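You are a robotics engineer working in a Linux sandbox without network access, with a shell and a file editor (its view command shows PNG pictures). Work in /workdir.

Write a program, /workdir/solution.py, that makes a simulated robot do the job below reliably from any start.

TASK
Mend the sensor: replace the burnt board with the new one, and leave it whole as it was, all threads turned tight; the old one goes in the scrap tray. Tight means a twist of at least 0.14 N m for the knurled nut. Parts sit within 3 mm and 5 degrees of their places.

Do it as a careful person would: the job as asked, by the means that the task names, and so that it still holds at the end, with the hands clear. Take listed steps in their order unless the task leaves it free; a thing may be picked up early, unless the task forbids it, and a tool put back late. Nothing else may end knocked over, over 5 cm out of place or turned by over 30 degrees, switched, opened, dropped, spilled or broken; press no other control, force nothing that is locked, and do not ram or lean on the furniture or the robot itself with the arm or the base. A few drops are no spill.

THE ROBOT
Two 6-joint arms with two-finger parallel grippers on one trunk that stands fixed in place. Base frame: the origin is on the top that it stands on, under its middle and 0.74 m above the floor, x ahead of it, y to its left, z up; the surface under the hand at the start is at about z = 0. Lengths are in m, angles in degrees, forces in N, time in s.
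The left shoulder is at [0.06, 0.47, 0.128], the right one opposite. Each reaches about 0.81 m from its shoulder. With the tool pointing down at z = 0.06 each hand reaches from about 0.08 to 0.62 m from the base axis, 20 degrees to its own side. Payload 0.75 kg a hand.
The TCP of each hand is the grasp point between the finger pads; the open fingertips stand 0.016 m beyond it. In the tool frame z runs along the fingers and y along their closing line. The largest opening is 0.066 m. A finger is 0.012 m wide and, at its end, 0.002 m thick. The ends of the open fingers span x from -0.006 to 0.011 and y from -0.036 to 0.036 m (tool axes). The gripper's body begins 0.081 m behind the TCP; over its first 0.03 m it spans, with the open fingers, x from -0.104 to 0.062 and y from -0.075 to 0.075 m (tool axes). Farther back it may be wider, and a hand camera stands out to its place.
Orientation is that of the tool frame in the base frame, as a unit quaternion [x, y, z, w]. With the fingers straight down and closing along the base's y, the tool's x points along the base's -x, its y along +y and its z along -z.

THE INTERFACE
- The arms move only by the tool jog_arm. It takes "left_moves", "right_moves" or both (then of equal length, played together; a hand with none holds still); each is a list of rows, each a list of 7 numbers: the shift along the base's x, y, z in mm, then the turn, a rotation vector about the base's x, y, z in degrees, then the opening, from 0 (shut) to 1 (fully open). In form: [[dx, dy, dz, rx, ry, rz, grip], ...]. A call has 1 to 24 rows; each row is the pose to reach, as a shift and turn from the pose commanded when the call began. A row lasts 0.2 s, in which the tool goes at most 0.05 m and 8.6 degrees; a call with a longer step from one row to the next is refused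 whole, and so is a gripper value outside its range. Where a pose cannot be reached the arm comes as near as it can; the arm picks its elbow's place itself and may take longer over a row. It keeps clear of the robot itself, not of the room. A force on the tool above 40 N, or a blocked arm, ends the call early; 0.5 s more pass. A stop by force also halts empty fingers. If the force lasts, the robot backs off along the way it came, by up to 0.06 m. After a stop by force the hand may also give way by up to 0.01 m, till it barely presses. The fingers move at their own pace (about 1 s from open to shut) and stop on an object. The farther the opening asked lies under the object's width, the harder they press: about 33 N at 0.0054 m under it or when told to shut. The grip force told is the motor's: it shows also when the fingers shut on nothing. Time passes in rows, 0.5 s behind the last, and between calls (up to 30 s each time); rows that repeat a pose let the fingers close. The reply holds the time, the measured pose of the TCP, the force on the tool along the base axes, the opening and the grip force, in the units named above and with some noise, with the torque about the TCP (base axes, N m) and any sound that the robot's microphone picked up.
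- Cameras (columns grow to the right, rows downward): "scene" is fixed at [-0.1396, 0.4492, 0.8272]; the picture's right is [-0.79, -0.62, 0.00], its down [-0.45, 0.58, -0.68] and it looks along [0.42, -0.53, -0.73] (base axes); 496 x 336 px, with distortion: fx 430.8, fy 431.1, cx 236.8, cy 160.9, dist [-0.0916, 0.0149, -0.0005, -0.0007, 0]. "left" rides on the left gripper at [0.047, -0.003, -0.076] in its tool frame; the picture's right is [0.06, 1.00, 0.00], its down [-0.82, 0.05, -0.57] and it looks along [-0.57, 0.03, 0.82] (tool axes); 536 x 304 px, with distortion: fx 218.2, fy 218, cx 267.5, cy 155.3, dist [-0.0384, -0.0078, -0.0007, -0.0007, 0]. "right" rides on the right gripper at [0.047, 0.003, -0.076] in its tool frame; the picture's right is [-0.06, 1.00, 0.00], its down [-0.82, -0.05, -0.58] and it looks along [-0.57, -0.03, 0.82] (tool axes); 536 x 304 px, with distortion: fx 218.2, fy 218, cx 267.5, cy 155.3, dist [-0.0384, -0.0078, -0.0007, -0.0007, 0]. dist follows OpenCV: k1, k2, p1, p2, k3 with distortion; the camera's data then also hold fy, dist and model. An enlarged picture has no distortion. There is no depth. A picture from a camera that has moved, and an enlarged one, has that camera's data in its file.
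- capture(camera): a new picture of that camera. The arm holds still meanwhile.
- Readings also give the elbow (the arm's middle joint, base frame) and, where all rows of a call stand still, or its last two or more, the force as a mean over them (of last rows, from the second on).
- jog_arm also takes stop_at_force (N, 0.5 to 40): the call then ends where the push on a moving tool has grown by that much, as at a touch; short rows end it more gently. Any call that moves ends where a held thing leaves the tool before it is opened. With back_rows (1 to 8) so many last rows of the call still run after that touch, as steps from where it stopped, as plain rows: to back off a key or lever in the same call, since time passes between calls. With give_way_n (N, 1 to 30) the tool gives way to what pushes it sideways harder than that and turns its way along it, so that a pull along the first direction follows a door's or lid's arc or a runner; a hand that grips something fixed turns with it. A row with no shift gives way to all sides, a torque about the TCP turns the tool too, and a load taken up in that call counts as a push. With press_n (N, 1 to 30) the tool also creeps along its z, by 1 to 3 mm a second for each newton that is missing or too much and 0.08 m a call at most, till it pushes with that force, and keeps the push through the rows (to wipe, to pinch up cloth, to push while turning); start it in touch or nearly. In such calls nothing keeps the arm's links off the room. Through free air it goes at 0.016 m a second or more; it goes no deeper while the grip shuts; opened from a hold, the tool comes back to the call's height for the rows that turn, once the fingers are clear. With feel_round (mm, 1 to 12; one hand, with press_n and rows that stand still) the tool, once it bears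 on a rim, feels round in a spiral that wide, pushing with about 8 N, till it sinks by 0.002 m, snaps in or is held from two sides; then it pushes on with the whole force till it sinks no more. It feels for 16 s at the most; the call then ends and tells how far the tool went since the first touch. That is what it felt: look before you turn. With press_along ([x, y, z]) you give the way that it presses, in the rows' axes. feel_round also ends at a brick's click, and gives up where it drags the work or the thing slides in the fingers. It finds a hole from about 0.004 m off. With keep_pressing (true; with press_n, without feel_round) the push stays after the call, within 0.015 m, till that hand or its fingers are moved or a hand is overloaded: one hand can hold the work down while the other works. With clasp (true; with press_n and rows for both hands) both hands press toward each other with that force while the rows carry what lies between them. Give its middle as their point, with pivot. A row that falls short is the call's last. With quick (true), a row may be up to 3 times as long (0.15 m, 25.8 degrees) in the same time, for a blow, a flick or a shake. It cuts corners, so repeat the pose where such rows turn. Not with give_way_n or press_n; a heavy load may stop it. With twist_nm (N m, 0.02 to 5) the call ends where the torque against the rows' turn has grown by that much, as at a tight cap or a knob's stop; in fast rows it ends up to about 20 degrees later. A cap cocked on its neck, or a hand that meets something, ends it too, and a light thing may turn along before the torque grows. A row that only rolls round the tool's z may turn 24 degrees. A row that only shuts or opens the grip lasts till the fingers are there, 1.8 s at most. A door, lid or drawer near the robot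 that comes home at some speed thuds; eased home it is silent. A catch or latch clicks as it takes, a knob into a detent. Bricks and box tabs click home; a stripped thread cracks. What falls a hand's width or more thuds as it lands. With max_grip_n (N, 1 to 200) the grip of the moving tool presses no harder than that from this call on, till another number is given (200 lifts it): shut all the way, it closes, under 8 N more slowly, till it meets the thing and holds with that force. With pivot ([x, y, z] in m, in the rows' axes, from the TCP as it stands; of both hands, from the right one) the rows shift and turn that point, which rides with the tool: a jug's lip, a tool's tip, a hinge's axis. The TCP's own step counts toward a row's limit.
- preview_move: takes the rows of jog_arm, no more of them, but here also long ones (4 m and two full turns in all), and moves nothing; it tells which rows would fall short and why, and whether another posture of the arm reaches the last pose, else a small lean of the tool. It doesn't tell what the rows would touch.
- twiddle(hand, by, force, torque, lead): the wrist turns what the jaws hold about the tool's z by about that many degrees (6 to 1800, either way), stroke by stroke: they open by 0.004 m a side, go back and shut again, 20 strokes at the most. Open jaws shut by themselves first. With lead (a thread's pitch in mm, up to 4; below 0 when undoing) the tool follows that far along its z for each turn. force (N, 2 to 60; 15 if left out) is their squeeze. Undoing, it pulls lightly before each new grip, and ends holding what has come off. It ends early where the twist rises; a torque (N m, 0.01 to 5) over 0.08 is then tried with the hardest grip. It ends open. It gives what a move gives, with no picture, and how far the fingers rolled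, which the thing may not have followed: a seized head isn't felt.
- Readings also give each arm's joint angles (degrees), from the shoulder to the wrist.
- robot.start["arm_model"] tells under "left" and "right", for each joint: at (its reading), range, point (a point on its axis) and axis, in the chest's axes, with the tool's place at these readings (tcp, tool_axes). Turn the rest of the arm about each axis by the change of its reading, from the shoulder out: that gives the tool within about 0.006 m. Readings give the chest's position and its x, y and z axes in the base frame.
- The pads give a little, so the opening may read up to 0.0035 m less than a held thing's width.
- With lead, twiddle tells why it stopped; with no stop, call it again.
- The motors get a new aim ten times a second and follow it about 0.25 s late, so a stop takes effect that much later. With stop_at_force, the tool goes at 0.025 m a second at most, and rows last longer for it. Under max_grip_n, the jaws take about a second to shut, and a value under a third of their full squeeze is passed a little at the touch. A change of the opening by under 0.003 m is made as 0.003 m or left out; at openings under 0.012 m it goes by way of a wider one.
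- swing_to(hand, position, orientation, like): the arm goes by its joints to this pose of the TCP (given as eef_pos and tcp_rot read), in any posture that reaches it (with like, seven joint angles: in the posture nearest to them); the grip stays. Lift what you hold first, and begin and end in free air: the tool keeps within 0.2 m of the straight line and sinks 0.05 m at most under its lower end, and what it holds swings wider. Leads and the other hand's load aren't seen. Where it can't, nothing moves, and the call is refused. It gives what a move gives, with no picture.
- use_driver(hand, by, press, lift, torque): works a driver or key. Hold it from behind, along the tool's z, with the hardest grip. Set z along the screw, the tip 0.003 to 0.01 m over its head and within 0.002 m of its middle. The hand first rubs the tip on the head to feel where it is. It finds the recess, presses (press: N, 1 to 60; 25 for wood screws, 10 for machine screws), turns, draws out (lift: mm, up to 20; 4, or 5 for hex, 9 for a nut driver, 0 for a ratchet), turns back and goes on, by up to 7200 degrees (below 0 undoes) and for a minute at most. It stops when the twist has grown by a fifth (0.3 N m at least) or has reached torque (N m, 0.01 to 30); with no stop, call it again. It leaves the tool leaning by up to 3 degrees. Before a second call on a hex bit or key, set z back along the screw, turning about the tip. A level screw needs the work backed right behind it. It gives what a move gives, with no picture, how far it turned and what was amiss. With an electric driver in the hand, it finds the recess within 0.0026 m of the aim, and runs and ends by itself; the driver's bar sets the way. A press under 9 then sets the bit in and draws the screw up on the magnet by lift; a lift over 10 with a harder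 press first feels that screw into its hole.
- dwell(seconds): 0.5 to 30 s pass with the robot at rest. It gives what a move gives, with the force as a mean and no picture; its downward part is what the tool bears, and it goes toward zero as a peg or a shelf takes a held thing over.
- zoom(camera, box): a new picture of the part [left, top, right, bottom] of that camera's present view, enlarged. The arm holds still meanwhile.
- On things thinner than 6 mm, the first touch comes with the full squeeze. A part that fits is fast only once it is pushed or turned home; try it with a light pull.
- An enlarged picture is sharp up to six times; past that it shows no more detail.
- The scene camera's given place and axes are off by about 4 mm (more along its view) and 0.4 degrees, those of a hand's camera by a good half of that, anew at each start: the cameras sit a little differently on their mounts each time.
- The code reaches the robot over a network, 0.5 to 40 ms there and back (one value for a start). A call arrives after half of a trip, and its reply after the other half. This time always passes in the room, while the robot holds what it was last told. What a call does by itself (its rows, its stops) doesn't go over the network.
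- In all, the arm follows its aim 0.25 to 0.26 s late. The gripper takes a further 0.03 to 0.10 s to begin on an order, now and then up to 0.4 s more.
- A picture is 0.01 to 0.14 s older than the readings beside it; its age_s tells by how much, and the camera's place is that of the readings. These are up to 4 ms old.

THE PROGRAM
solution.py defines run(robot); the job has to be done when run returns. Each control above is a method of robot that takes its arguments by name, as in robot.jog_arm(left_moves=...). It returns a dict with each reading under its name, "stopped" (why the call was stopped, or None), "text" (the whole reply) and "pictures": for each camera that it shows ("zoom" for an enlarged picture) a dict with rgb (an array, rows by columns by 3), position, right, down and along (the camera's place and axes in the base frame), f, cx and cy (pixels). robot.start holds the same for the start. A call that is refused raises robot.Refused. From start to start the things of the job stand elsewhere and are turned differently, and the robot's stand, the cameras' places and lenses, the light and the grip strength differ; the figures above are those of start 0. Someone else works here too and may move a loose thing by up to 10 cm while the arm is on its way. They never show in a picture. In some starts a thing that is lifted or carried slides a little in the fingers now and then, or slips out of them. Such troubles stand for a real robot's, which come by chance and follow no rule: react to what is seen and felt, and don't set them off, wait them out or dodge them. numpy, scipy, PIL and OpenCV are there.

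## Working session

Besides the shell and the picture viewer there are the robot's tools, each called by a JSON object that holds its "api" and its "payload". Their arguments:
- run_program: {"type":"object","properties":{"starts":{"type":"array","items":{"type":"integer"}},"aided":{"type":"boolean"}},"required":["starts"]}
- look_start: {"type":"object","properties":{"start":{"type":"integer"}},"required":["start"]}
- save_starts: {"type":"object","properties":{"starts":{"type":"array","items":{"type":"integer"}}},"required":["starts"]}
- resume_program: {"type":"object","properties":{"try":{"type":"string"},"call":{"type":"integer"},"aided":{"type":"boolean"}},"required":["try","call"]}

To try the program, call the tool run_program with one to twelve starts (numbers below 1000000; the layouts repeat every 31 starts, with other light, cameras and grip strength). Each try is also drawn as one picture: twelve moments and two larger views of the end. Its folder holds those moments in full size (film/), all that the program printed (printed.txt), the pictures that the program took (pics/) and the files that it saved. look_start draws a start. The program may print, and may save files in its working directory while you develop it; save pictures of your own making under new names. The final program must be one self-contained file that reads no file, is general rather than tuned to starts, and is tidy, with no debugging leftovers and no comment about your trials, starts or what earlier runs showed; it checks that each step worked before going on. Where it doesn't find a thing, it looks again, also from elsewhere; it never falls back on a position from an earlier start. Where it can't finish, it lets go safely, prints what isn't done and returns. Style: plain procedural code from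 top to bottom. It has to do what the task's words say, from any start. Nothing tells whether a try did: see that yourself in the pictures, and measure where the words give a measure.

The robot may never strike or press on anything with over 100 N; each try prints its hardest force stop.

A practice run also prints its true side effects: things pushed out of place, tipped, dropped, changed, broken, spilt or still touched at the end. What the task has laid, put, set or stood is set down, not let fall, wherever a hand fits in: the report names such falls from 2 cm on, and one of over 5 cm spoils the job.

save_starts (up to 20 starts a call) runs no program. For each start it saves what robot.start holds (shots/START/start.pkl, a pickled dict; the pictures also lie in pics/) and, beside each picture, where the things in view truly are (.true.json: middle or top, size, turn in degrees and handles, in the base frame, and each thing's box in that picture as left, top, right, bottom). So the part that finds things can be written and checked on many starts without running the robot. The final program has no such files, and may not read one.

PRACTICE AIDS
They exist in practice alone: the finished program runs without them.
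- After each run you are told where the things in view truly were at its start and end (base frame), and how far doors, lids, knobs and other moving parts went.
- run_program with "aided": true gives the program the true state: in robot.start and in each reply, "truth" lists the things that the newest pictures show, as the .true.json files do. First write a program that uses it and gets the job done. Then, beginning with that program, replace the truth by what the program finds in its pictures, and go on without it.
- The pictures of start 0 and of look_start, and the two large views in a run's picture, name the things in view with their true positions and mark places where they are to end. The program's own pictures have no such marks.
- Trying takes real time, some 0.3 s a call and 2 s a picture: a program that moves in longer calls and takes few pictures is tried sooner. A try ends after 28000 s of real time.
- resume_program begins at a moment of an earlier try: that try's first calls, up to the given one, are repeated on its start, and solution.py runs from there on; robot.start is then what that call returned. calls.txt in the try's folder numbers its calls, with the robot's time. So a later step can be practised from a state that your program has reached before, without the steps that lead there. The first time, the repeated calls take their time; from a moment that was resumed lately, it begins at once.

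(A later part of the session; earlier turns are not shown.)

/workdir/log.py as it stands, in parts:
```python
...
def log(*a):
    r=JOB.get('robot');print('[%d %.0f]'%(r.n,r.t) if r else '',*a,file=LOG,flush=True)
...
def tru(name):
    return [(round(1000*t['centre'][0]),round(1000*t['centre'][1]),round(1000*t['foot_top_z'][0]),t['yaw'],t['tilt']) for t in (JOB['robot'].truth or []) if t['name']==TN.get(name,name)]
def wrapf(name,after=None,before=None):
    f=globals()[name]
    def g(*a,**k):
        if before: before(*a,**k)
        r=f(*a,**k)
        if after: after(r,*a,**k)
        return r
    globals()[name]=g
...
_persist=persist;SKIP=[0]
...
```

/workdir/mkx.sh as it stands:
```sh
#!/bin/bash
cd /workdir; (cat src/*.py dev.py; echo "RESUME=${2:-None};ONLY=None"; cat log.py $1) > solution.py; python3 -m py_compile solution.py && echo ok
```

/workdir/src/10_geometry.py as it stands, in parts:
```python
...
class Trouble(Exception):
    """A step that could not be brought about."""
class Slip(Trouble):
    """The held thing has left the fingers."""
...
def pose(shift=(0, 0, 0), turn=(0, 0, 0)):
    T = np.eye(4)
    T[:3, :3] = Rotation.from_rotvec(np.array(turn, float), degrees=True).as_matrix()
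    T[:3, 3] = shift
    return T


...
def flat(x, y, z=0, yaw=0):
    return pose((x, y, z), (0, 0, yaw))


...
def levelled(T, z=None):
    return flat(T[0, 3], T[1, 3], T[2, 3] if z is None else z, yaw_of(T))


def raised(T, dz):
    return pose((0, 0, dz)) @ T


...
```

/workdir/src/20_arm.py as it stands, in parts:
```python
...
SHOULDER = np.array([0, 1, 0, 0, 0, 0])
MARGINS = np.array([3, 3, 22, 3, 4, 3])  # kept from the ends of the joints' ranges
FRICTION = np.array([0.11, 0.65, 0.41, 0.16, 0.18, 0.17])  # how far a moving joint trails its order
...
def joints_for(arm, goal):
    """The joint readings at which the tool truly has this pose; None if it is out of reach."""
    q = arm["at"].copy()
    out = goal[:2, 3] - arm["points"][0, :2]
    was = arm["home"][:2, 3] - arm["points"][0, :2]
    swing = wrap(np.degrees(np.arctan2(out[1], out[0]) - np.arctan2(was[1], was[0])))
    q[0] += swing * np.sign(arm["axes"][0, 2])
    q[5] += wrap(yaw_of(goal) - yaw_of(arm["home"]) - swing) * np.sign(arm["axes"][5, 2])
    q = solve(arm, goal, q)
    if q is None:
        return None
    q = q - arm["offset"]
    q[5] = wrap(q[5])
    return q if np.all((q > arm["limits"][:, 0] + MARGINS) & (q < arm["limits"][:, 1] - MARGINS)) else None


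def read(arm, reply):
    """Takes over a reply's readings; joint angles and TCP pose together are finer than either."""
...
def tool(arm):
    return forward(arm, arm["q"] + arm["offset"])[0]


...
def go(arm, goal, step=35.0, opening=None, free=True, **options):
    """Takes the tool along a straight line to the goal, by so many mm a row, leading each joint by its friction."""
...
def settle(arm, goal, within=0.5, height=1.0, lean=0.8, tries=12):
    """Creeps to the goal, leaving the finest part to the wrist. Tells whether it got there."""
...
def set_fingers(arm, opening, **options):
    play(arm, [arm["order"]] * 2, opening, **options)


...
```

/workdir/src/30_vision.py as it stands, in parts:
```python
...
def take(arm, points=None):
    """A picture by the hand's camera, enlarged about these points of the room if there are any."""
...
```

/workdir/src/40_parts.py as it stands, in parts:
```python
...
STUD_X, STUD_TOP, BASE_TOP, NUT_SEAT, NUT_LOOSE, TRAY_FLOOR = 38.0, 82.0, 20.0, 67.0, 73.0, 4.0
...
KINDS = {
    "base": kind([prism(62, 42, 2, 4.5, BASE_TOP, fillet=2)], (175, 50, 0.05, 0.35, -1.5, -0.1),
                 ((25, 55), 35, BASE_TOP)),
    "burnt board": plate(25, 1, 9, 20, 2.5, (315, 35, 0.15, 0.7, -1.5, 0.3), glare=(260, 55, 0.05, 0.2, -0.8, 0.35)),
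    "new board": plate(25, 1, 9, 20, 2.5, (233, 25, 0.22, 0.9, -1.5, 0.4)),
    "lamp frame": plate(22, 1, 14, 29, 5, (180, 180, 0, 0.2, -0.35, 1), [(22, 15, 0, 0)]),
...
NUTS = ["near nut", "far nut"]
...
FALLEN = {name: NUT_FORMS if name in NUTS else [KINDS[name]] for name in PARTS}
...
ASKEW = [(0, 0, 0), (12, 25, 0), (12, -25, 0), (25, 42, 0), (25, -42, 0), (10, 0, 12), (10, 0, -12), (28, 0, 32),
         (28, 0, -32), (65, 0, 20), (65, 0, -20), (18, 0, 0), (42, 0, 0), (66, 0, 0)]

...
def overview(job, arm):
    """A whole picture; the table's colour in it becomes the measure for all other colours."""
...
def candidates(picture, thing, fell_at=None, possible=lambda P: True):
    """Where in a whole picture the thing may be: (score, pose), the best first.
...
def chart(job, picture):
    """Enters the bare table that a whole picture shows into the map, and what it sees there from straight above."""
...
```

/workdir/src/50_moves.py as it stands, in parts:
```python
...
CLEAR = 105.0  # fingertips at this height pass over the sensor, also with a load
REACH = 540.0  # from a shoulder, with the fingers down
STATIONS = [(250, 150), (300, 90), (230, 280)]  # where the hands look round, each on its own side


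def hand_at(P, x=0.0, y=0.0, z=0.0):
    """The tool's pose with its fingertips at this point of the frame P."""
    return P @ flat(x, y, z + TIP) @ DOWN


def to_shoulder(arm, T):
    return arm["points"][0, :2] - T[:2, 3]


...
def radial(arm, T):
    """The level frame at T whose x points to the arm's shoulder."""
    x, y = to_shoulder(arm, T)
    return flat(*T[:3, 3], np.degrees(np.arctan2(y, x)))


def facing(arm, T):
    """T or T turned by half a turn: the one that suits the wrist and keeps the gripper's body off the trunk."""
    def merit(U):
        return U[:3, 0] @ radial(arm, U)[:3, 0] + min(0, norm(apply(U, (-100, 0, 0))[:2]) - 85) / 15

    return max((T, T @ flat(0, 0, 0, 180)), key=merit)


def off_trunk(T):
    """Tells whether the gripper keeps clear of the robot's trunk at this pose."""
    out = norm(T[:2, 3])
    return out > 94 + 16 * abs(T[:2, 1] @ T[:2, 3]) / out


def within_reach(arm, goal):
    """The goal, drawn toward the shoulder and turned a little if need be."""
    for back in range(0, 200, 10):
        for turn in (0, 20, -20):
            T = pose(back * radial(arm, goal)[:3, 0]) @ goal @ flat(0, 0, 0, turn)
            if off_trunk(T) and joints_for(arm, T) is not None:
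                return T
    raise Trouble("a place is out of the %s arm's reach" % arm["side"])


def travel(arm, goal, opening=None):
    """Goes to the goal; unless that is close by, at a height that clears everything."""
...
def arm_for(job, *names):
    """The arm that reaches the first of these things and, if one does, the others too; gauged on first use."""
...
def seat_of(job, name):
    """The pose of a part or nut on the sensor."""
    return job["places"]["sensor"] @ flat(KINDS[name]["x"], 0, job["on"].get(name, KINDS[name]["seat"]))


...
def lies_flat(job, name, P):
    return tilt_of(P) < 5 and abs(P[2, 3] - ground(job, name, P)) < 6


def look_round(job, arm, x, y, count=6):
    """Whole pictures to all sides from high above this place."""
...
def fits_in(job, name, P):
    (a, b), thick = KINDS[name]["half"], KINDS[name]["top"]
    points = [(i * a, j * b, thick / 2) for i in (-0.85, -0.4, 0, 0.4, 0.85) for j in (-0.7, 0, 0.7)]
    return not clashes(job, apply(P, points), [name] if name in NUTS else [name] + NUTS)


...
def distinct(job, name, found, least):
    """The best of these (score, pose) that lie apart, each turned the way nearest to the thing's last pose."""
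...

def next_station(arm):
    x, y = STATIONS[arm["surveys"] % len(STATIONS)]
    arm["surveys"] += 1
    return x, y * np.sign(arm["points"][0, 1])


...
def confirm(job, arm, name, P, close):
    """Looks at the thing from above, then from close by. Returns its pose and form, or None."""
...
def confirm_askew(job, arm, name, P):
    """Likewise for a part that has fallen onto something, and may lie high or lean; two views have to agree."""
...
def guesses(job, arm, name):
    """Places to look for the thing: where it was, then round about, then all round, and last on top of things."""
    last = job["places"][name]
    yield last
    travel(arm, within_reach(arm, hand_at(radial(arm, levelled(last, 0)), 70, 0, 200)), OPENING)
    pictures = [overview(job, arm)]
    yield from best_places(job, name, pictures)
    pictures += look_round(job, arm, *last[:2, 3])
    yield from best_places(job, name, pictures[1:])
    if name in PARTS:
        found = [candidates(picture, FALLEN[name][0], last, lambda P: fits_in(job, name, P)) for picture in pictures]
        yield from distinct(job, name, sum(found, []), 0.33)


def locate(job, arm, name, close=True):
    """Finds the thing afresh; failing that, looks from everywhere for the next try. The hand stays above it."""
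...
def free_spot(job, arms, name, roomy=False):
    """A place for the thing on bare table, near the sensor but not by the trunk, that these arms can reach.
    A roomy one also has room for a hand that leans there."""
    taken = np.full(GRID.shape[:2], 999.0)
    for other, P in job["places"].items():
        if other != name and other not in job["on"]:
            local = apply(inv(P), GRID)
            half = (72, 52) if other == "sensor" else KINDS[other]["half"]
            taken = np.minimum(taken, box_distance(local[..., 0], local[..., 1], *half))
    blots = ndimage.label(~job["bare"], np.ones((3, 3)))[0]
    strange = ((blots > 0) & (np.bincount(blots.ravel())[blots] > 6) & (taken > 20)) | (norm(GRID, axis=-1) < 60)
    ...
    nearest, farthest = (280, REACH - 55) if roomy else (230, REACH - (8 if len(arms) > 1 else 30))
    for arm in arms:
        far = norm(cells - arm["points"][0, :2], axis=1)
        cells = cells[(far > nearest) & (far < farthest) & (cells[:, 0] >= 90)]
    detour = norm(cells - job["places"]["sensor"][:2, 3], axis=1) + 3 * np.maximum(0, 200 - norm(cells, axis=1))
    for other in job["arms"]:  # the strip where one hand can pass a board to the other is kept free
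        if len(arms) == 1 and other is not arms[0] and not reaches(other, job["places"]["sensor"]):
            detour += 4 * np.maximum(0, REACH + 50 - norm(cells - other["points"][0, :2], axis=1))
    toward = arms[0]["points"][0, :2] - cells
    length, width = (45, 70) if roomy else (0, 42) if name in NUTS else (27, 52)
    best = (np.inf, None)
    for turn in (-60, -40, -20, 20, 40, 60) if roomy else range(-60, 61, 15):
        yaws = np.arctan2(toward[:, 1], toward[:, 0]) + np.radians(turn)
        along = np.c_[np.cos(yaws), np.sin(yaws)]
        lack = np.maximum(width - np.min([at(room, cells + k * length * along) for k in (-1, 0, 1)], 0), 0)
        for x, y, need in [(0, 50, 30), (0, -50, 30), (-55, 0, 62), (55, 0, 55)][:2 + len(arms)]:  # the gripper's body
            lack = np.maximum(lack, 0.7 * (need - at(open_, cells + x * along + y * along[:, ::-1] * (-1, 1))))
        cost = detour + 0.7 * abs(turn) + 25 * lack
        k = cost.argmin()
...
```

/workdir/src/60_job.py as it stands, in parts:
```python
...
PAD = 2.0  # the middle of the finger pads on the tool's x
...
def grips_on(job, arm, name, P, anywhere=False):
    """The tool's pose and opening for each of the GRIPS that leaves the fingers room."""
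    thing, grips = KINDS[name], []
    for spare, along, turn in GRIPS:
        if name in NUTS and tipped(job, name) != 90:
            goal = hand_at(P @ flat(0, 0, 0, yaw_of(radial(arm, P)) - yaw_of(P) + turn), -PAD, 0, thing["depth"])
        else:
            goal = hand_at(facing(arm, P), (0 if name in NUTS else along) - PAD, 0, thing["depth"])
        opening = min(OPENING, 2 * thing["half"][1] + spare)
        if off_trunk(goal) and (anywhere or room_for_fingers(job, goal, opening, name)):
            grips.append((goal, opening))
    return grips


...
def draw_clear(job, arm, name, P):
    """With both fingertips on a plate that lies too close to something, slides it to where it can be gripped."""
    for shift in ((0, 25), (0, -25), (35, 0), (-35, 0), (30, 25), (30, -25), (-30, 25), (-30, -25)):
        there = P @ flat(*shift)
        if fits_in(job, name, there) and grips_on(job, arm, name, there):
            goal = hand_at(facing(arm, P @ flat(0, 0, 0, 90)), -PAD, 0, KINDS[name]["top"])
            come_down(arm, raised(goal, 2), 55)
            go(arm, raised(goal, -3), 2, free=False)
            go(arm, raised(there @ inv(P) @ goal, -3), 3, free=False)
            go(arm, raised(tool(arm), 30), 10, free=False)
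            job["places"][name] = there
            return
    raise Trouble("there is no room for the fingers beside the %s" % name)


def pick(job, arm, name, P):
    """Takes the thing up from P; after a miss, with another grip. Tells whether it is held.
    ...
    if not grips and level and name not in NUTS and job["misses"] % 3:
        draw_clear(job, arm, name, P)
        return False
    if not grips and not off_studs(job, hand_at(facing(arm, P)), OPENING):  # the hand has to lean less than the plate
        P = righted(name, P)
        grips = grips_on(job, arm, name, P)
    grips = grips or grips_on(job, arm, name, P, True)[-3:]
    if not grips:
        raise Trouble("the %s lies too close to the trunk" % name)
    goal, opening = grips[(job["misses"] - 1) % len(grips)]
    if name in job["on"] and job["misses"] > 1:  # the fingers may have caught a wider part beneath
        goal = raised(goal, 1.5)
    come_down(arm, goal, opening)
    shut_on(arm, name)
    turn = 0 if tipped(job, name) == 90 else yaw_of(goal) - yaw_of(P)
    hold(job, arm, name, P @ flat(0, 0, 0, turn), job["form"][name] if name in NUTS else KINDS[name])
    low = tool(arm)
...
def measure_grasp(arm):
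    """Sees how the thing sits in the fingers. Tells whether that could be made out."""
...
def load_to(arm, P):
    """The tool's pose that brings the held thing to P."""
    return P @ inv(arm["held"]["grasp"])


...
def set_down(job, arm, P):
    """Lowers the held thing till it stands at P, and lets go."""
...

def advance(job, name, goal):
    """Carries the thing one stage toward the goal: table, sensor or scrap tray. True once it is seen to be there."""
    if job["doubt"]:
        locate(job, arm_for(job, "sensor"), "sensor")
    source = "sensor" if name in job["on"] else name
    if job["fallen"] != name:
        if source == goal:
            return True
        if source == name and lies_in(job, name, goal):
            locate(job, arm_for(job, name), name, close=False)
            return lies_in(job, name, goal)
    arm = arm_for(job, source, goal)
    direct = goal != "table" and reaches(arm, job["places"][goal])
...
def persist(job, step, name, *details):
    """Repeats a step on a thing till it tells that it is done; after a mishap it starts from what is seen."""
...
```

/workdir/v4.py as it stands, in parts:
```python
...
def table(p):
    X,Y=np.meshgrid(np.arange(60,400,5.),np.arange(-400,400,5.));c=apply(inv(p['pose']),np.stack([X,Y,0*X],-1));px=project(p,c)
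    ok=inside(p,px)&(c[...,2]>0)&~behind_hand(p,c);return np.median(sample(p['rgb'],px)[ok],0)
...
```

View /workdir/m.png

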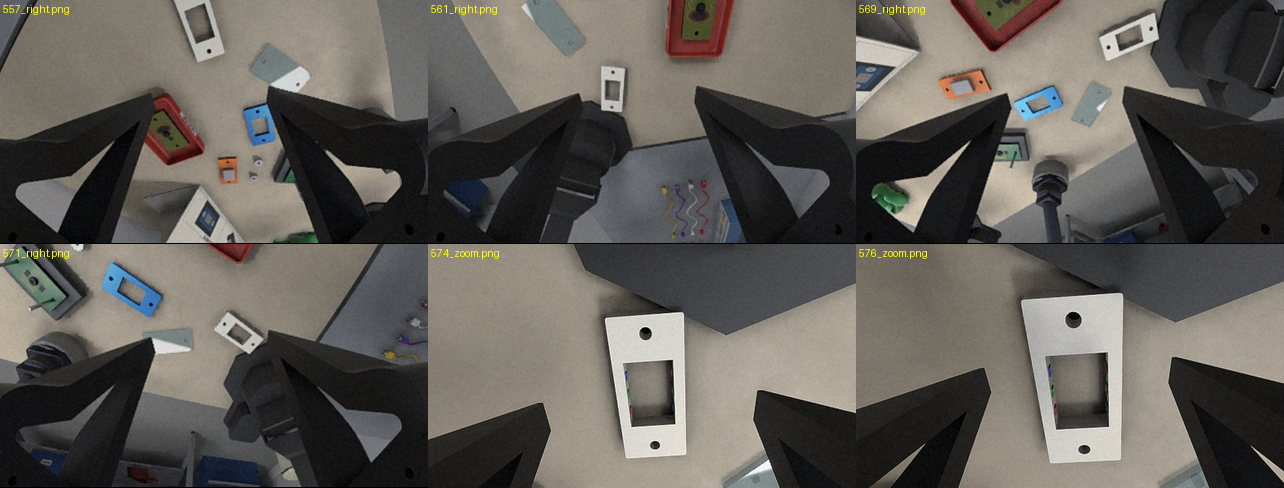

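```bash
cd /workdir && python3 - <<'E'
def sub(f,a,b,n=1):
    s=open(f).read(); assert s.count(a)==n,(f,a,s.count(a)); open(f,'w').write(s.replace(a,b))
A,P,M,J='src/20_arm.py','src/40_parts.py','src/50_moves.py','src/60_job.py'
sub(A,'MARGINS = np.array([3, 3, 22, 3, 4, 3])  # kept from the ends of the joints\' ranges',
      'MARGINS = np.array([(3, 3, 22, 3, 4, 3), (3, 3, 12, 3, 4, 3)])  # kept from both ends of the joints\' ranges')
sub(A,'(q > arm["limits"][:, 0] + MARGINS) & (q < arm["limits"][:, 1] - MARGINS)','(q > arm["limits"][:, 0] + MARGINS[0]) & (q < arm["limits"][:, 1] - MARGINS[1])')
sub(P,'(42, 0, 0), (66, 0, 0)]','(42, 0, 0), (66, 0, 0), (82, 0, 0)]')
sub(M,'REACH = 540.0  # from a shoulder, with the fingers down\n','REACH = 540.0  # from a shoulder, with the fingers down\nNEAREST = 155.0  # any nearer, and the gripper may meet the shoulder\n')
sub(M,'''def off_trunk(T):
    """Tells whether the gripper keeps clear of the robot's trunk at this pose."""
    out = norm(T[:2, 3])
    return out > 94 + 16 * abs(T[:2, 1] @ T[:2, 3]) / out
''','''def off_robot(arm, T):
    """Tells whether the gripper keeps clear of the robot's trunk and of its own shoulder at this pose."""
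    out = norm(T[:2, 3])
    return out > 94 + 16 * abs(T[:2, 1] @ T[:2, 3]) / out and norm(to_shoulder(arm, T)) > NEAREST
''')
sub(M,'''    """The goal, drawn toward the shoulder and turned a little if need be."""
    for back in range(0, 200, 10):
''','''    """The goal, if need be drawn toward the shoulder or away from it, and turned a little."""
    for back in np.arange(0, 200, 10) + min(0, norm(to_shoulder(arm, goal)) - NEAREST - 1):
''')
sub(M,'if off_trunk(T) and','if off_robot(arm, T) and')
sub(J,'if off_trunk(goal) and','if off_robot(arm, goal) and')
sub(J,'"the %s lies too close to the trunk"','"the %s lies too close to the robot"')
sub(J,'''    for shift in ((0, 25), (0, -25), (35, 0), (-35, 0), (30, 25), (30, -25), (-30, 25), (-30, -25)):
        there = P @ flat(*shift)
        if fits_in(job, name, there) and grips_on(job, arm, name, there):
            goal = hand_at(facing(arm, P @ flat(0, 0, 0, 90)), -PAD, 0, KINDS[name]["top"])
''','''    goal = hand_at(facing(arm, P @ flat(0, 0, 0, 90)), -PAD, 0, KINDS[name]["top"])
    for shift in ((0, 25), (0, -25), (35, 0), (-35, 0), (30, 25), (30, -25), (-30, 25), (-30, -25)):
        there = P @ flat(*shift)
        if norm(to_shoulder(arm, goal)) > NEAREST - 10 and fits_in(job, name, there) and grips_on(job, arm, name, there):
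''')
sub(M,'''def next_station(arm):''','''def askew_places(job, name, pictures, near):
    """Likewise for a part that has fallen near this place, and may lie on top of other things."""
    found = [candidates(picture, FALLEN[name][0], near, lambda P: fits_in(job, name, P)) for picture in pictures]
    return distinct(job, name, sum(found, []), 0.33)


def next_station(arm):''')
sub(M,'''        found = [candidates(picture, FALLEN[name][0], last, lambda P: fits_in(job, name, P)) for picture in pictures]
        yield from distinct(job, name, sum(found, []), 0.33)
''','''        yield from askew_places(job, name, pictures, last)
''')
sub(M,'''    """A place for the thing on bare table, near the sensor but not by the trunk, that these arms can reach.
''','''    """A place for the thing on bare table, near the sensor but not by the robot, that these arms can reach.
''')
sub(M,'''    toward = arms[0]["points"][0, :2] - cells
''','''    toward = arms[0]["points"][0, :2] - cells
    detour += 4 * np.maximum(0, NEAREST + 120 - norm(toward, axis=1))
''')
sub(J,'''def advance(job, name, goal):''','''def uncover(job, arm, name):
    """If the sensor can't be made out because this plate has fallen on top of it, lays the plate on the table."""
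    sensor = job["places"]["sensor"]
    if confirm(job, arm, "sensor", sensor, close=True):
        return
    pictures = look_round(job, arm, *sensor[:2, 3])
    for guess in [raised(sensor, STUD_TOP - 4)] + askew_places(job, name, pictures, sensor):
        found = confirm_askew(job, arm, name, guess)
        if found and not lies_flat(job, name, found[0]):
            job["places"][name], job["doubt"] = found[0], None
            chart(job, overview(job, arm))
            spot = free_spot(job, [arm], name)
            pick(job, arm, name, found[0])
            return set_down(job, arm, spot)


def advance(job, name, goal):''')
sub(J,'''    if job["doubt"]:
        locate(job, arm_for(job, "sensor"), "sensor")
    source''','''    if job["doubt"] and job["doubt"] not in NUTS and "sensor" not in job["seen by"]:
        uncover(job, arm_for(job, "sensor"), job["doubt"])
    if job["doubt"]:
        locate(job, arm_for(job, "sensor"), "sensor")
    source''')
E
awk 'length>120{print FILENAME": "$0}' src/*.py; ls runs/051_start2814/*.pkl runs/051_start2808/*.pkl | tr '\n' ' '; grep -h -E "STEP|located .* sensor" runs/051_start2814/log.txt | head -14; for d in runs/051_*; do echo $d $(grep -m1 "located .* sensor" $d/log.txt | cut -c1-70); done
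```

```text
src/60_job.py:         if norm(to_shoulder(arm, goal)) > NEAREST - 10 and fits_in(job, name, there) and grips_on(job, arm, name, there):
runs/051_start2808/job0_0.pkl runs/051_start2808/job10_490.pkl runs/051_start2808/job11_528.pkl runs/051_start2808/job12_560.pkl runs/051_start2808/job13_596.pkl runs/051_start2808/job14_732.pkl runs/051_start2808/job15_960.pkl runs/051_start2808/job1_51.pkl runs/051_start2808/job2_177.pkl runs/051_start2808/job3_280.pkl runs/051_start2808/job4_301.pkl runs/051_start2808/job5_323.pkl runs/051_start2808/job6_348.pkl runs/051_start2808/job7_370.pkl runs/051_start2808/job8_402.pkl runs/051_start2808/job9_461.pkl runs/051_start2808/rec.pkl runs/051_start2814/at4_306.pkl runs/051_start2814/at4_326.pkl runs/051_start2814/job0_0.pkl runs/051_start2814/job10_653.pkl runs/051_start2814/job11_695.pkl runs/051_start2814/job12_748.pkl runs/051_start2814/job13_790.pkl runs/051_start2814/job14_953.pkl runs/051_start2814/job15_1097.pkl runs/051_start2814/job1_52.pkl runs/051_start2814/job2_149.pkl runs/051_start2814/job3_268.pkl runs/051_start2814/job4_292.pkl runs/051_start2814/job5_434.pkl runs/051_start2814/job6_456.pkl runs/051_start2814/job7_502.pkl runs/051_start2814/job8_589.pkl runs/051_start2814/job9_621.pkl runs/051_start2814/rec.pkl [0 0] STEP 0 get_bearings sensor
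[27 49]  located left sensor (150.5 72.6 7.6 65.2) [(160, 79, 0, -118.0, 0)] {'near nut': 67.0, 'far nut': 67.0} 7
[52 74] STEP 1 advance near nut table
[57 83]  located left sensor (149.4 78.1 0.6 61.0) [(160, 79, 0, -118.0, 0)] {'near nut': 67.0, 'far nut': 67.0} 7
[149 206] STEP 2 advance far nut table
[153 210]  located left sensor (149.4 78.3 0.6 61.0) [(160, 79, 0, -118.0, 0)] {'far nut': 67.0} 6
[268 355] STEP 3 advance bezel table
[272 360]  located left sensor (149.2 78.2 0.5 61.1) [(160, 79, 0, -118.0, 0)] {} 5
[292 381] STEP 4 advance gel carrier table
[296 385]  located left sensor (149.4 78.3 0.5 61.1) [(160, 79, 0, -118.0, 0)] {} 4
[311 400]  located left sensor (149.2 78.3 1.0 61.0) [(160, 79, 0, -118.0, 0)] {} 3
[331 420]  located left sensor (149.5 78.3 0.7 61.0) [(160, 79, 0, -118.0, 0)] {} 3
[352 440]  located left sensor (149.6 78.9 -0.0 61.1) [(160, 79, 0, -118.0, 0)] {} 3
[369 457]  located left sensor (149.3 78.5 0.3 61.1) [(160, 79, 0, -118.0, 0)] {} 3
runs/051_start2495 [27 45] located left sensor (291.0 32.1 -1.2 120.3) [(296, 30, 0, -59
runs/051_start2791 [27 47] located left sensor (225.0 73.8 -1.5 108.8) [(231, 63, 0, -71
runs/051_start2796 [26 42] located right sensor (154.1 -42.0 -3.3 36.1) [(159, -37, 0, -
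runs/051_start2797 [27 46] located left sensor (327.5 32.8 -1.8 87.8) [(329, 32, 0, -89.
runs/051_start2804 [25 40] located right sensor (137.8 -49.5 -4.9 74.8) [(135, -45, 0, -
runs/051_start2808 [26 43] located right sensor (168.6 -45.1 -3.1 43.0) [(175, -43, 0, -
runs/051_start2811 [28 49] located left sensor (186.0 32.1 -3.0 36.2) [(181, 34, 0, -140
runs/051_start2812 [25 40] located right sensor (196.9 -72.5 1.1 82.8) [(195, -71, 0, -9
runs/051_start2813 [50 86] located left sensor (357.5 52.7 -1.2 79.7) [(359, 52, 0, -98.
runs/051_start2814 [27 49] located left sensor (150.5 72.6 7.6 65.2) [(160, 79, 0, -118.
runs/051_start2815 [30 46] located right sensor (144.9 -76.2 -3.9 58.9) [(136, -71, 0, -
runs/051_start2819 [27 47] located left sensor (215.2 33.9 2.2 87.7) [(221, 38, 0, -93.0
```

```bash
cd /workdir && python3 - <<'E'
def sub(f,a,b,n=1):
    s=open(f).read(); assert s.count(a)==n,(f,a,s.count(a)); open(f,'w').write(s.replace(a,b))
J='src/60_job.py'
sub(J,'''    goal = hand_at(facing(arm, P @ flat(0, 0, 0, 90)), -PAD, 0, KINDS[name]["top"])
    for shift''','''    goal = hand_at(facing(arm, P @ flat(0, 0, 0, 90)), -PAD, 0, KINDS[name]["top"])
    if norm(to_shoulder(arm, goal)) < NEAREST - 10:
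        raise Trouble("the %s lies too close to the robot" % name)
    for shift''')
sub(J,'if norm(to_shoulder(arm, goal)) > NEAREST - 10 and fits_in','if fits_in')
E
cat > tmp/e2.py <<'E'
wrapf('uncover',lambda r,job,arm,name:log(' uncovered',name,job['doubt'],tru(name)))
def drop(job,name,off,turn):
    log('TEST drop',name,off,turn)
    state=[0]
    def step(job,name,goal):
        if not state[0]:
            arm=arm_for(job,'sensor'); S=locate(job,arm,'sensor')
            P=seat_of(job,name) if name in job['on'] else locate(job,arm,name)
            if not pick(job,arm,name,P): return False
            aim=facing(arm,levelled(S))@flat(*off,STUD_TOP+4,turn)
            travel(arm,load_to(arm,raised(aim,14)));measure_grasp(arm);go(arm,load_to(arm,aim),5);settle(arm,load_to(arm,aim),0.8,1.5,1.2,4)
            arm['held']=None;set_fingers(arm,66);go(arm,raised(tool(arm),25),10);take(arm);state[0]=1
            log('DROPPED',tru(name),tru('sensor'))
            raise Slip('test drop')
        return advance(job,name,goal)
    _persist(job,step,name,'table')
    log('DONE',tru(name),tru('sensor'))
def near(job,name,r,way,turn):
    log('TEST near',name,r,way,turn)
    state=[0]
    def step(job,name,goal):
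        if not state[0]:
            arm=arm_for(job,name);P=locate(job,arm,name);job['misses']=3
            if not pick(job,arm,name,P): return False
            s=-np.sign(arm['points'][0,1]);u=np.array([np.cos(np.radians(way)),s*np.sin(np.radians(way))])
            spot=radial(arm,flat(*(arm['points'][0,:2]+r*u)))@flat(0,0,0,turn)
            set_down(job,arm,spot);state[0]=1
            job['places'][name]=pose((*(90*u),0))@job['places'][name];job['fallen']=name
            log('PUT',tru(name))
            travel(arm,hand_at(radial(arm,job['places']['sensor']),z=130))
        return advance(job,name,goal)
    _persist(job,step,name,'table')
    log('DONE',tru(name),tru('sensor'))
def mend(job):
    persist(job,get_bearings,'sensor')
    for n in NUTS: persist(job,advance,n,'table')
    g=np.random.default_rng(int(abs(job['places']['sensor'][0,3])*1000))
    def tips(): a=g.uniform(0,6.3);r=g.uniform(2.5,5);return (round(r*np.cos(a),1),round(r*np.sin(a),1)),0
    def wide(): return (round(g.uniform(-14,14)),round(g.uniform(-9,9))),round(g.uniform(-18,18))
    k=g.integers(2)
    drop(job,'bezel',*(tips() if k else wide()))
    near(job,'bezel',*((152,g.uniform(45,75),g.uniform(-8,8)) if g.integers(2) else (g.uniform(165,185),g.uniform(45,75),g.uniform(-80,80))))
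    drop(job,'gel carrier',*(wide() if k else tips()))
    drop(job,'window',*(tips() if k else wide()))
    drop(job,'lamp frame',*(wide() if k else tips()))
E
./mkx.sh tmp/e2.py None
```

```text
ok
```

{"api": "run_program", "payload": {"starts": [3104,3124,3106,3107,3114,3127,3129,3115], "aided": true}}

```text
start 3104: the program ran to its end; ended at 599 s after 487 calls; force stops 5, the hardest at 54 N; side effects: none; picture: runs/058_start3104/film.png
truly, at the start (base frame, m): sensor base middle [0.154, 0.017, 0.041], turned -131.0 degrees; board middle [0.32, 0.257, 0.008], turned -103.0 degrees; lamp frame middle [0.154, 0.017, 0.036], turned -131.0 degrees; acrylic window middle [0.154, 0.017, 0.047], turned -131.0 degrees; gel carrier middle [0.154, 0.017, 0.06], turned -131.0 degrees; sensor bezel middle [0.154, 0.017, 0.063], turned -131.0 degrees; knurled nut middle [0.179, 0.046, 0.073], turned -131.0 degrees; knurled nut middle [0.129, -0.012, 0.073], turned -131.0 degrees; burnt board middle [0.154, 0.017, 0.028], turned -131.0 degrees; scrap top [0.333, -0.24, 0.004], turned -101.0 degrees; touch sensor leaflet middle [0.541, 0.124, 0.133], turned -104.0 degrees; scrap tray middle [0.333, -0.24, 0.013], turned -101.0 degrees; backdrop cloth middle [0.324, 0.508, 0.02], its own corners [[0.223, 0.583, 0.005], [0.269, 0.487, 0.001], [0.374, 0.417, 0.001], [0.364, 0.628, 0.001]], 28% lying open
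truly, at the end (base frame, m): sensor base middle [0.156, 0.023, 0.041], turned -129.0 degrees; board middle [0.32, 0.257, 0.008], turned -103.0 degrees; lamp frame middle [0.156, 0.023, 0.036], turned -129.0 degrees; acrylic window middle [0.156, 0.023, 0.047], turned -129.0 degrees; gel carrier middle [0.156, 0.023, 0.06], turned -129.0 degrees; sensor bezel middle [0.156, 0.024, 0.063], turned -129.0 degrees; knurled nut middle [0.18, -0.007, 0.029], turned 170.0 degrees; knurled nut middle [0.132, -0.006, 0.073], turned -129.0 degrees; burnt board middle [0.156, 0.023, 0.028], turned -129.0 degrees; scrap top [0.333, -0.24, 0.004], turned -101.0 degrees; backdrop cloth middle [0.324, 0.508, 0.02], its own corners [[0.223, 0.583, 0.005], [0.269, 0.487, 0.001], [0.374, 0.417, 0.001], [0.364, 0.628, 0.001]], 28% lying open; scrap tray middle [0.333, -0.24, 0.013], turned -101.0 degrees
Trying again: the near nut slipped from the fingers
Trying again: the fingers met something on their way down
Trying again: the right arm was stopped on its way
Trying again: the right arm was stopped on its way
Trying again: the right arm was stopped on its way
Trying again: the right arm was stopped on its way
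Trying again: the near nut is not where it was
Trying again: the near nut is not where it was
Trying again: the right arm was stopped on its way
Trying again: the fingers met something on their way down
Stopped: too many mishaps with the near nut. Not done: the new board is not on the sensor; the near nut is not on the sensor; the burnt board is not in the scrap tray.

start 3124: the program ran to its end; ended at 698 s after 609 calls; force stops 0; side effects: none; picture: runs/058_start3124/film.png
truly, at the start (base frame, m): sensor base middle [0.16, 0.079, 0.041], turned -118.0 degrees; board middle [0.287, 0.242, 0.008], turned -99.0 degrees; lamp frame middle [0.16, 0.079, 0.036], turned -118.0 degrees; acrylic window middle [0.16, 0.079, 0.047], turned -118.0 degrees; gel carrier middle [0.16, 0.079, 0.06], turned -118.0 degrees; sensor bezel middle [0.16, 0.079, 0.063], turned -118.0 degrees; knurled nut middle [0.178, 0.113, 0.073], turned -118.0 degrees; knurled nut middle [0.142, 0.046, 0.073], turned -118.0 degrees; burnt board middle [0.16, 0.079, 0.028], turned -118.0 degrees; scrap top [0.319, -0.107, 0.004], turned -81.0 degrees; scrap tray middle [0.319, -0.107, 0.013], turned -81.0 degrees; touch sensor leaflet middle [0.552, 0.149, 0.133], turned -88.0 degrees; backdrop cloth middle [0.324, 0.508, 0.02], its own corners [[0.223, 0.583, 0.005], [0.269, 0.487, 0.001], [0.374, 0.417, 0.001], [0.364, 0.628, 0.001]], 28% lying open
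truly, at the end (base frame, m): 
Trying again: test drop
Trying again: the fingers did not get the bezel
Trying again: test drop
Trying again: the gel carrier slipped from the fingers
Trying again: test drop
Trying again: test drop
The sensor is mended, both nuts are tight and the burnt board is in the scrap tray.

start 3106: the program ran to its end; ended at 830 s after 674 calls; force stops 0; side effects: none; picture: runs/058_start3106/film.png
truly, at the start (base frame, m): sensor base middle [0.159, -0.037, 0.041], turned -143.0 degrees; board middle [0.304, 0.295, 0.008], turned -92.0 degrees; lamp frame middle [0.159, -0.037, 0.036], turned -143.0 degrees; acrylic window middle [0.159, -0.037, 0.047], turned -143.0 degrees; gel carrier middle [0.159, -0.037, 0.06], turned -143.0 degrees; sensor bezel middle [0.159, -0.037, 0.063], turned -143.0 degrees; knurled nut middle [0.189, -0.014, 0.073], turned -143.0 degrees; knurled nut middle [0.128, -0.06, 0.073], turned -143.0 degrees; burnt board middle [0.159, -0.037, 0.028], turned -143.0 degrees; scrap top [0.334, -0.193, 0.004], turned -60.0 degrees; scrap tray middle [0.334, -0.193, 0.013], turned -60.0 degrees; touch sensor leaflet middle [0.547, 0.061, 0.133], turned -92.0 degrees
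truly, at the end (base frame, m): sensor base middle [0.16, -0.04, 0.041], turned -145.0 degrees; board middle [0.304, 0.295, 0.008], turned -92.0 degrees; lamp frame middle [0.327, -0.37, 0.007], turned -160.0 degrees; acrylic window middle [0.198, -0.238, 0.004], turned -107.0 degrees; gel carrier middle [0.299, -0.019, 0.01], turned -88.0 degrees; sensor bezel middle [0.087, -0.19, 0.004], turned -97.0 degrees; knurled nut middle [0.215, -0.11, 0.007], turned -170.0 degrees; knurled nut middle [0.166, -0.151, 0.007], turned -179.0 degrees; burnt board middle [0.16, -0.04, 0.028], turned -145.0 degrees; scrap top [0.34, -0.188, 0.004], turned -62.0 degrees; backdrop cloth middle [0.324, 0.508, 0.02], its own corners [[0.223, 0.583, 0.005], [0.269, 0.487, 0.001], [0.374, 0.417, 0.001], [0.364, 0.628, 0.001]], 28% lying open; scrap tray middle [0.34, -0.188, 0.013], turned -62.0 degrees
Trying again: test drop
Trying again: test drop
Trying again: test drop
Trying again: the window is not where it was
Trying again: test drop
The sensor is mended, both nuts are tight and the burnt board is in the scrap tray.

start 3107: the program ran to its end; ended at 1007 s after 661 calls; force stops 0; side effects: none; picture: runs/058_start3107/film.png
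truly, at the start (base frame, m): sensor base middle [0.329, 0.032, 0.041], turned -89.0 degrees; board middle [0.318, 0.279, 0.008], turned -88.0 degrees; lamp frame middle [0.329, 0.032, 0.036], turned -89.0 degrees; acrylic window middle [0.329, 0.032, 0.047], turned -89.0 degrees; gel carrier middle [0.329, 0.032, 0.06], turned -89.0 degrees; sensor bezel middle [0.329, 0.032, 0.063], turned -89.0 degrees; knurled nut middle [0.329, 0.07, 0.073], turned -89.0 degrees; knurled nut middle [0.33, -0.006, 0.073], turned -89.0 degrees; burnt board middle [0.329, 0.032, 0.028], turned -89.0 degrees; scrap top [0.286, -0.228, 0.004], turned -104.0 degrees; scrap tray middle [0.286, -0.228, 0.013], turned -104.0 degrees; touch sensor leaflet middle [0.557, 0.004, 0.133], turned -76.0 degrees; backdrop cloth middle [0.324, 0.458, 0.02], its own corners [[0.223, 0.533, 0.005], [0.269, 0.437, 0.001], [0.374, 0.367, 0.001], [0.364, 0.578, 0.001]], 28% lying open
truly, at the end (base frame, m): sensor base middle [0.328, 0.023, 0.041], turned -93.0 degrees; board middle [0.318, 0.279, 0.008], turned -88.0 degrees; lamp frame middle [0.327, 0.023, 0.036], turned -93.0 degrees; acrylic window middle [0.327, 0.024, 0.047], turned -93.0 degrees; gel carrier middle [0.327, 0.024, 0.061], turned -93.0 degrees; sensor bezel middle [0.414, 0.001, 0.004], turned -93.0 degrees; knurled nut middle [0.33, 0.151, 0.007], turned -108.0 degrees; knurled nut middle [0.229, 0.1, 0.007], turned -88.0 degrees; burnt board middle [0.328, 0.023, 0.028], turned -93.0 degrees; scrap top [0.286, -0.228, 0.004], turned -104.0 degrees; backdrop cloth middle [0.324, 0.458, 0.02], its own corners [[0.223, 0.533, 0.005], [0.269, 0.437, 0.001], [0.374, 0.367, 0.001], [0.364, 0.578, 0.001]], 28% lying open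; scrap tray middle [0.286, -0.228, 0.013], turned -104.0 degrees
Trying again: test drop
Trying again: the bezel is not where it was
Trying again: the bezel is not where it was
Trying again: the bezel is not where it was
Trying again: the bezel is not where it was
Trying again: the bezel is not where it was
Trying again: the bezel is not where it was
Trying again: the bezel is not where it was
Trying again: the bezel is not where it was
Trying again: the bezel is not where it was
Stopped: too many mishaps with the bezel. Not done: the new board is not on the sensor; the bezel is not on the sensor; the near nut is not on the sensor; the far nut is not on the sensor; the burnt board is not in the scrap tray.

start 3114: the program ran to its end; ended at 459 s after 439 calls; force stops 0; side effects: none; picture: runs/058_start3114/film.png
truly, at the start (base frame, m): sensor base middle [0.135, -0.045, 0.041], turned -103.0 degrees; board middle [0.293, 0.282, 0.008], turned -94.0 degrees; lamp frame middle [0.135, -0.045, 0.036], turned -103.0 degrees; acrylic window middle [0.135, -0.045, 0.047], turned -103.0 degrees; gel carrier middle [0.135, -0.045, 0.06], turned -103.0 degrees; sensor bezel middle [0.135, -0.045, 0.063], turned -103.0 degrees; knurled nut middle [0.144, -0.008, 0.073], turned -103.0 degrees; knurled nut middle [0.127, -0.082, 0.073], turned -103.0 degrees; burnt board middle [0.135, -0.045, 0.028], turned -103.0 degrees; scrap top [0.296, -0.206, 0.004], turned -107.0 degrees; touch sensor leaflet middle [0.518, 0.016, 0.133], turned -97.0 degrees; scrap tray middle [0.296, -0.206, 0.013], turned -107.0 degrees
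truly, at the end (base frame, m): sensor base middle [0.135, -0.045, 0.041], turned -103.0 degrees; board middle [0.293, 0.282, 0.008], turned -94.0 degrees; lamp frame middle [0.135, -0.045, 0.036], turned -103.0 degrees; acrylic window middle [0.135, -0.045, 0.047], turned -103.0 degrees; gel carrier middle [0.135, -0.045, 0.061], turned -103.0 degrees; sensor bezel middle [0.079, -0.042, 0.017], turned -103.0 degrees; knurled nut middle [0.225, -0.071, 0.007], turned -169.0 degrees; knurled nut middle [0.246, -0.021, 0.007], turned -138.0 degrees; burnt board middle [0.135, -0.045, 0.028], turned -103.0 degrees; scrap top [0.296, -0.206, 0.004], turned -107.0 degrees; backdrop cloth middle [0.324, 0.508, 0.02], its own corners [[0.223, 0.583, 0.005], [0.269, 0.487, 0.001], [0.374, 0.417, 0.001], [0.364, 0.628, 0.001]], 28% lying open; scrap tray middle [0.296, -0.206, 0.013], turned -107.0 degrees
Trying again: test drop
Trying again: the bezel lies too close to the robot
Trying again: the bezel lies too close to the robot
Trying again: the bezel lies too close to the robot
Trying again: the bezel lies too close to the robot
Trying again: the bezel lies too close to the robot
Trying again: the bezel lies too close to the robot
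Trying again: the bezel lies too close to the robot
Trying again: the bezel lies too close to the robot
Trying again: the bezel lies too close to the robot
Stopped: too many mishaps with the bezel. Not done: the new board is not on the sensor; the bezel is not on the sensor; the near nut is not on the sensor; the far nut is not on the sensor; the burnt board is not in the scrap tray.

start 3127: the program ran to its end; ended at 1296 s after 962 calls; force stops 1, the hardest at 42 N; side effects: none; picture: runs/058_start3127/film.png
truly, at the start (base frame, m): sensor base middle [0.221, -0.011, 0.041], turned -112.0 degrees; board middle [0.314, 0.306, 0.008], turned -86.0 degrees; lamp frame middle [0.221, -0.011, 0.036], turned -112.0 degrees; acrylic window middle [0.221, -0.011, 0.047], turned -112.0 degrees; gel carrier middle [0.221, -0.011, 0.06], turned -112.0 degrees; sensor bezel middle [0.221, -0.011, 0.063], turned -112.0 degrees; knurled nut middle [0.235, 0.025, 0.073], turned -112.0 degrees; knurled nut middle [0.207, -0.046, 0.073], turned -112.0 degrees; burnt board middle [0.221, -0.011, 0.028], turned -112.0 degrees; scrap top [0.309, -0.195, 0.004], turned -68.0 degrees; scrap tray middle [0.309, -0.195, 0.013], turned -68.0 degrees; touch sensor leaflet middle [0.525, -0.021, 0.133], turned -87.0 degrees
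truly, at the end (base frame, m): sensor base middle [0.223, -0.007, 0.041], turned -112.0 degrees; board middle [0.314, 0.306, 0.008], turned -86.0 degrees; lamp frame middle [0.224, -0.007, 0.036], turned -112.0 degrees; acrylic window middle [0.224, -0.008, 0.047], turned -112.0 degrees; gel carrier middle [0.241, -0.015, 0.075], turned -112.0 degrees; sensor bezel middle [0.341, 0.071, 0.004], turned -55.0 degrees; knurled nut middle [0.303, -0.058, 0.007], turned -159.0 degrees; knurled nut middle [0.134, -0.139, 0.007], turned -112.0 degrees; burnt board middle [0.224, -0.007, 0.028], turned -112.0 degrees; scrap top [0.309, -0.195, 0.004], turned -68.0 degrees; backdrop cloth middle [0.324, 0.508, 0.02], its own corners [[0.223, 0.583, 0.005], [0.269, 0.487, 0.001], [0.374, 0.417, 0.001], [0.364, 0.628, 0.001]], 28% lying open; scrap tray middle [0.309, -0.195, 0.013], turned -68.0 degrees
Trying again: test drop
Trying again: the fingers met something on their way down
Trying again: the left arm could not get its bearings
Trying again: test drop
Trying again: the sensor is not where it was
Trying again: the gel carrier is not where it was
Trying again: the gel carrier is not where it was
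Trying again: the gel carrier is not where it was
Trying again: the gel carrier is not where it was
Trying again: the gel carrier is not where it was
Trying again: the gel carrier is not where it was
Trying again: the gel carrier is not where it was
Trying again: the gel carrier is not where it was
Stopped: too many mishaps with the gel carrier. Not done: the new board is not on the sensor; the gel carrier is not on the sensor; the bezel is not on the sensor; the near nut is not on the sensor; the far nut is not on the sensor; the burnt board is not in the scrap tray.

start 3129: the program ran to its end; ended at 662 s after 609 calls; force stops 0; side effects: none; picture: runs/058_start3129/film.png
truly, at the start (base frame, m): sensor base middle [0.221, 0.038, 0.041], turned -93.0 degrees; board middle [0.309, 0.316, 0.008], turned -85.0 degrees; lamp frame middle [0.221, 0.038, 0.036], turned -93.0 degrees; acrylic window middle [0.221, 0.038, 0.047], turned -93.0 degrees; gel carrier middle [0.221, 0.038, 0.06], turned -93.0 degrees; sensor bezel middle [0.221, 0.038, 0.063], turned -93.0 degrees; knurled nut middle [0.224, 0.075, 0.073], turned -93.0 degrees; knurled nut middle [0.219, 0.0, 0.073], turned -93.0 degrees; burnt board middle [0.221, 0.038, 0.028], turned -93.0 degrees; scrap top [0.331, -0.131, 0.004], turned -107.0 degrees; scrap tray middle [0.331, -0.131, 0.013], turned -107.0 degrees; touch sensor leaflet middle [0.549, 0.121, 0.133], turned -85.0 degrees; backdrop cloth middle [0.324, 0.508, 0.02], its own corners [[0.223, 0.583, 0.005], [0.269, 0.487, 0.001], [0.374, 0.417, 0.001], [0.364, 0.628, 0.001]], 28% lying open
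truly, at the end (base frame, m): sensor base middle [0.221, 0.038, 0.041], turned -93.0 degrees; board middle [0.309, 0.316, 0.008], turned -85.0 degrees; lamp frame middle [0.221, 0.038, 0.036], turned -93.0 degrees; acrylic window middle [0.22, 0.039, 0.047], turned -93.0 degrees; gel carrier middle [0.29, 0.04, 0.01], turned -96.0 degrees; sensor bezel middle [0.225, 0.19, 0.004], turned -60.0 degrees; knurled nut middle [0.333, 0.037, 0.007], turned -108.0 degrees; knurled nut middle [0.324, 0.101, 0.007], turned -93.0 degrees; burnt board middle [0.221, 0.038, 0.028], turned -93.0 degrees; scrap top [0.331, -0.131, 0.004], turned -107.0 degrees; backdrop cloth middle [0.324, 0.508, 0.02], its own corners [[0.223, 0.583, 0.005], [0.269, 0.487, 0.001], [0.374, 0.417, 0.001], [0.364, 0.628, 0.001]], 28% lying open; scrap tray middle [0.331, -0.131, 0.013], turned -107.0 degrees
Trying again: test drop
Trying again: test drop
Trying again: the fingers met something on their way down
Trying again: the fingers met something on their way down
Trying again: the fingers met something on their way down
Trying again: the fingers met something on their way down
Trying again: the fingers met something on their way down
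Trying again: the fingers met something on their way down
Trying again: the fingers met something on their way down
Trying again: the fingers met something on their way down
Trying again: the fingers met something on their way down
Stopped: too many mishaps with the gel carrier. Not done: the new board is not on the sensor; the gel carrier is not on the sensor; the bezel is not on the sensor; the near nut is not on the sensor; the far nut is not on the sensor; the burnt board is not in the scrap tray.

start 3115: the program ran to its end; ended at 711 s after 618 calls; force stops 0; side effects: none; picture: runs/058_start3115/film.png
truly, at the start (base frame, m): sensor base middle [0.296, 0.03, 0.041], turned -59.0 degrees; board middle [0.312, 0.327, 0.008], turned -97.0 degrees; lamp frame middle [0.296, 0.03, 0.036], turned -59.0 degrees; acrylic window middle [0.296, 0.03, 0.047], turned -59.0 degrees; gel carrier middle [0.296, 0.03, 0.06], turned -59.0 degrees; sensor bezel middle [0.296, 0.03, 0.063], turned -59.0 degrees; knurled nut middle [0.276, 0.062, 0.073], turned -59.0 degrees; knurled nut middle [0.315, -0.003, 0.073], turned -59.0 degrees; burnt board middle [0.296, 0.03, 0.028], turned -59.0 degrees; scrap top [0.303, -0.148, 0.004], turned -82.0 degrees; scrap tray middle [0.303, -0.148, 0.013], turned -82.0 degrees; touch sensor leaflet middle [0.539, 0.007, 0.133], turned -105.0 degrees; backdrop cloth middle [0.324, 0.508, 0.02], its own corners [[0.223, 0.583, 0.005], [0.269, 0.487, 0.001], [0.374, 0.417, 0.001], [0.364, 0.628, 0.001]], 28% lying open
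truly, at the end (base frame, m): sensor base middle [0.294, 0.033, 0.041], turned -59.0 degrees; board middle [0.312, 0.327, 0.008], turned -97.0 degrees; lamp frame middle [0.167, 0.225, 0.007], turned -20.0 degrees; acrylic window middle [0.408, 0.258, 0.004], turned -76.0 degrees; gel carrier middle [0.3, 0.198, 0.01], turned -48.0 degrees; sensor bezel middle [0.158, 0.117, 0.004], turned -74.0 degrees; knurled nut middle [0.379, 0.145, 0.007], turned -85.0 degrees; knurled nut middle [0.228, 0.128, 0.007], turned -85.0 degrees; burnt board middle [0.294, 0.033, 0.028], turned -59.0 degrees; scrap top [0.303, -0.148, 0.004], turned -82.0 degrees; backdrop cloth middle [0.324, 0.508, 0.02], its own corners [[0.223, 0.583, 0.005], [0.269, 0.487, 0.001], [0.374, 0.417, 0.001], [0.364, 0.628, 0.001]], 28% lying open; scrap tray middle [0.303, -0.148, 0.013], turned -82.0 degrees
Trying again: test drop
Trying again: test drop
Trying again: test drop
Trying again: test drop
The sensor is mended, both nuts are tight and the burnt board is in the scrap tray.
```

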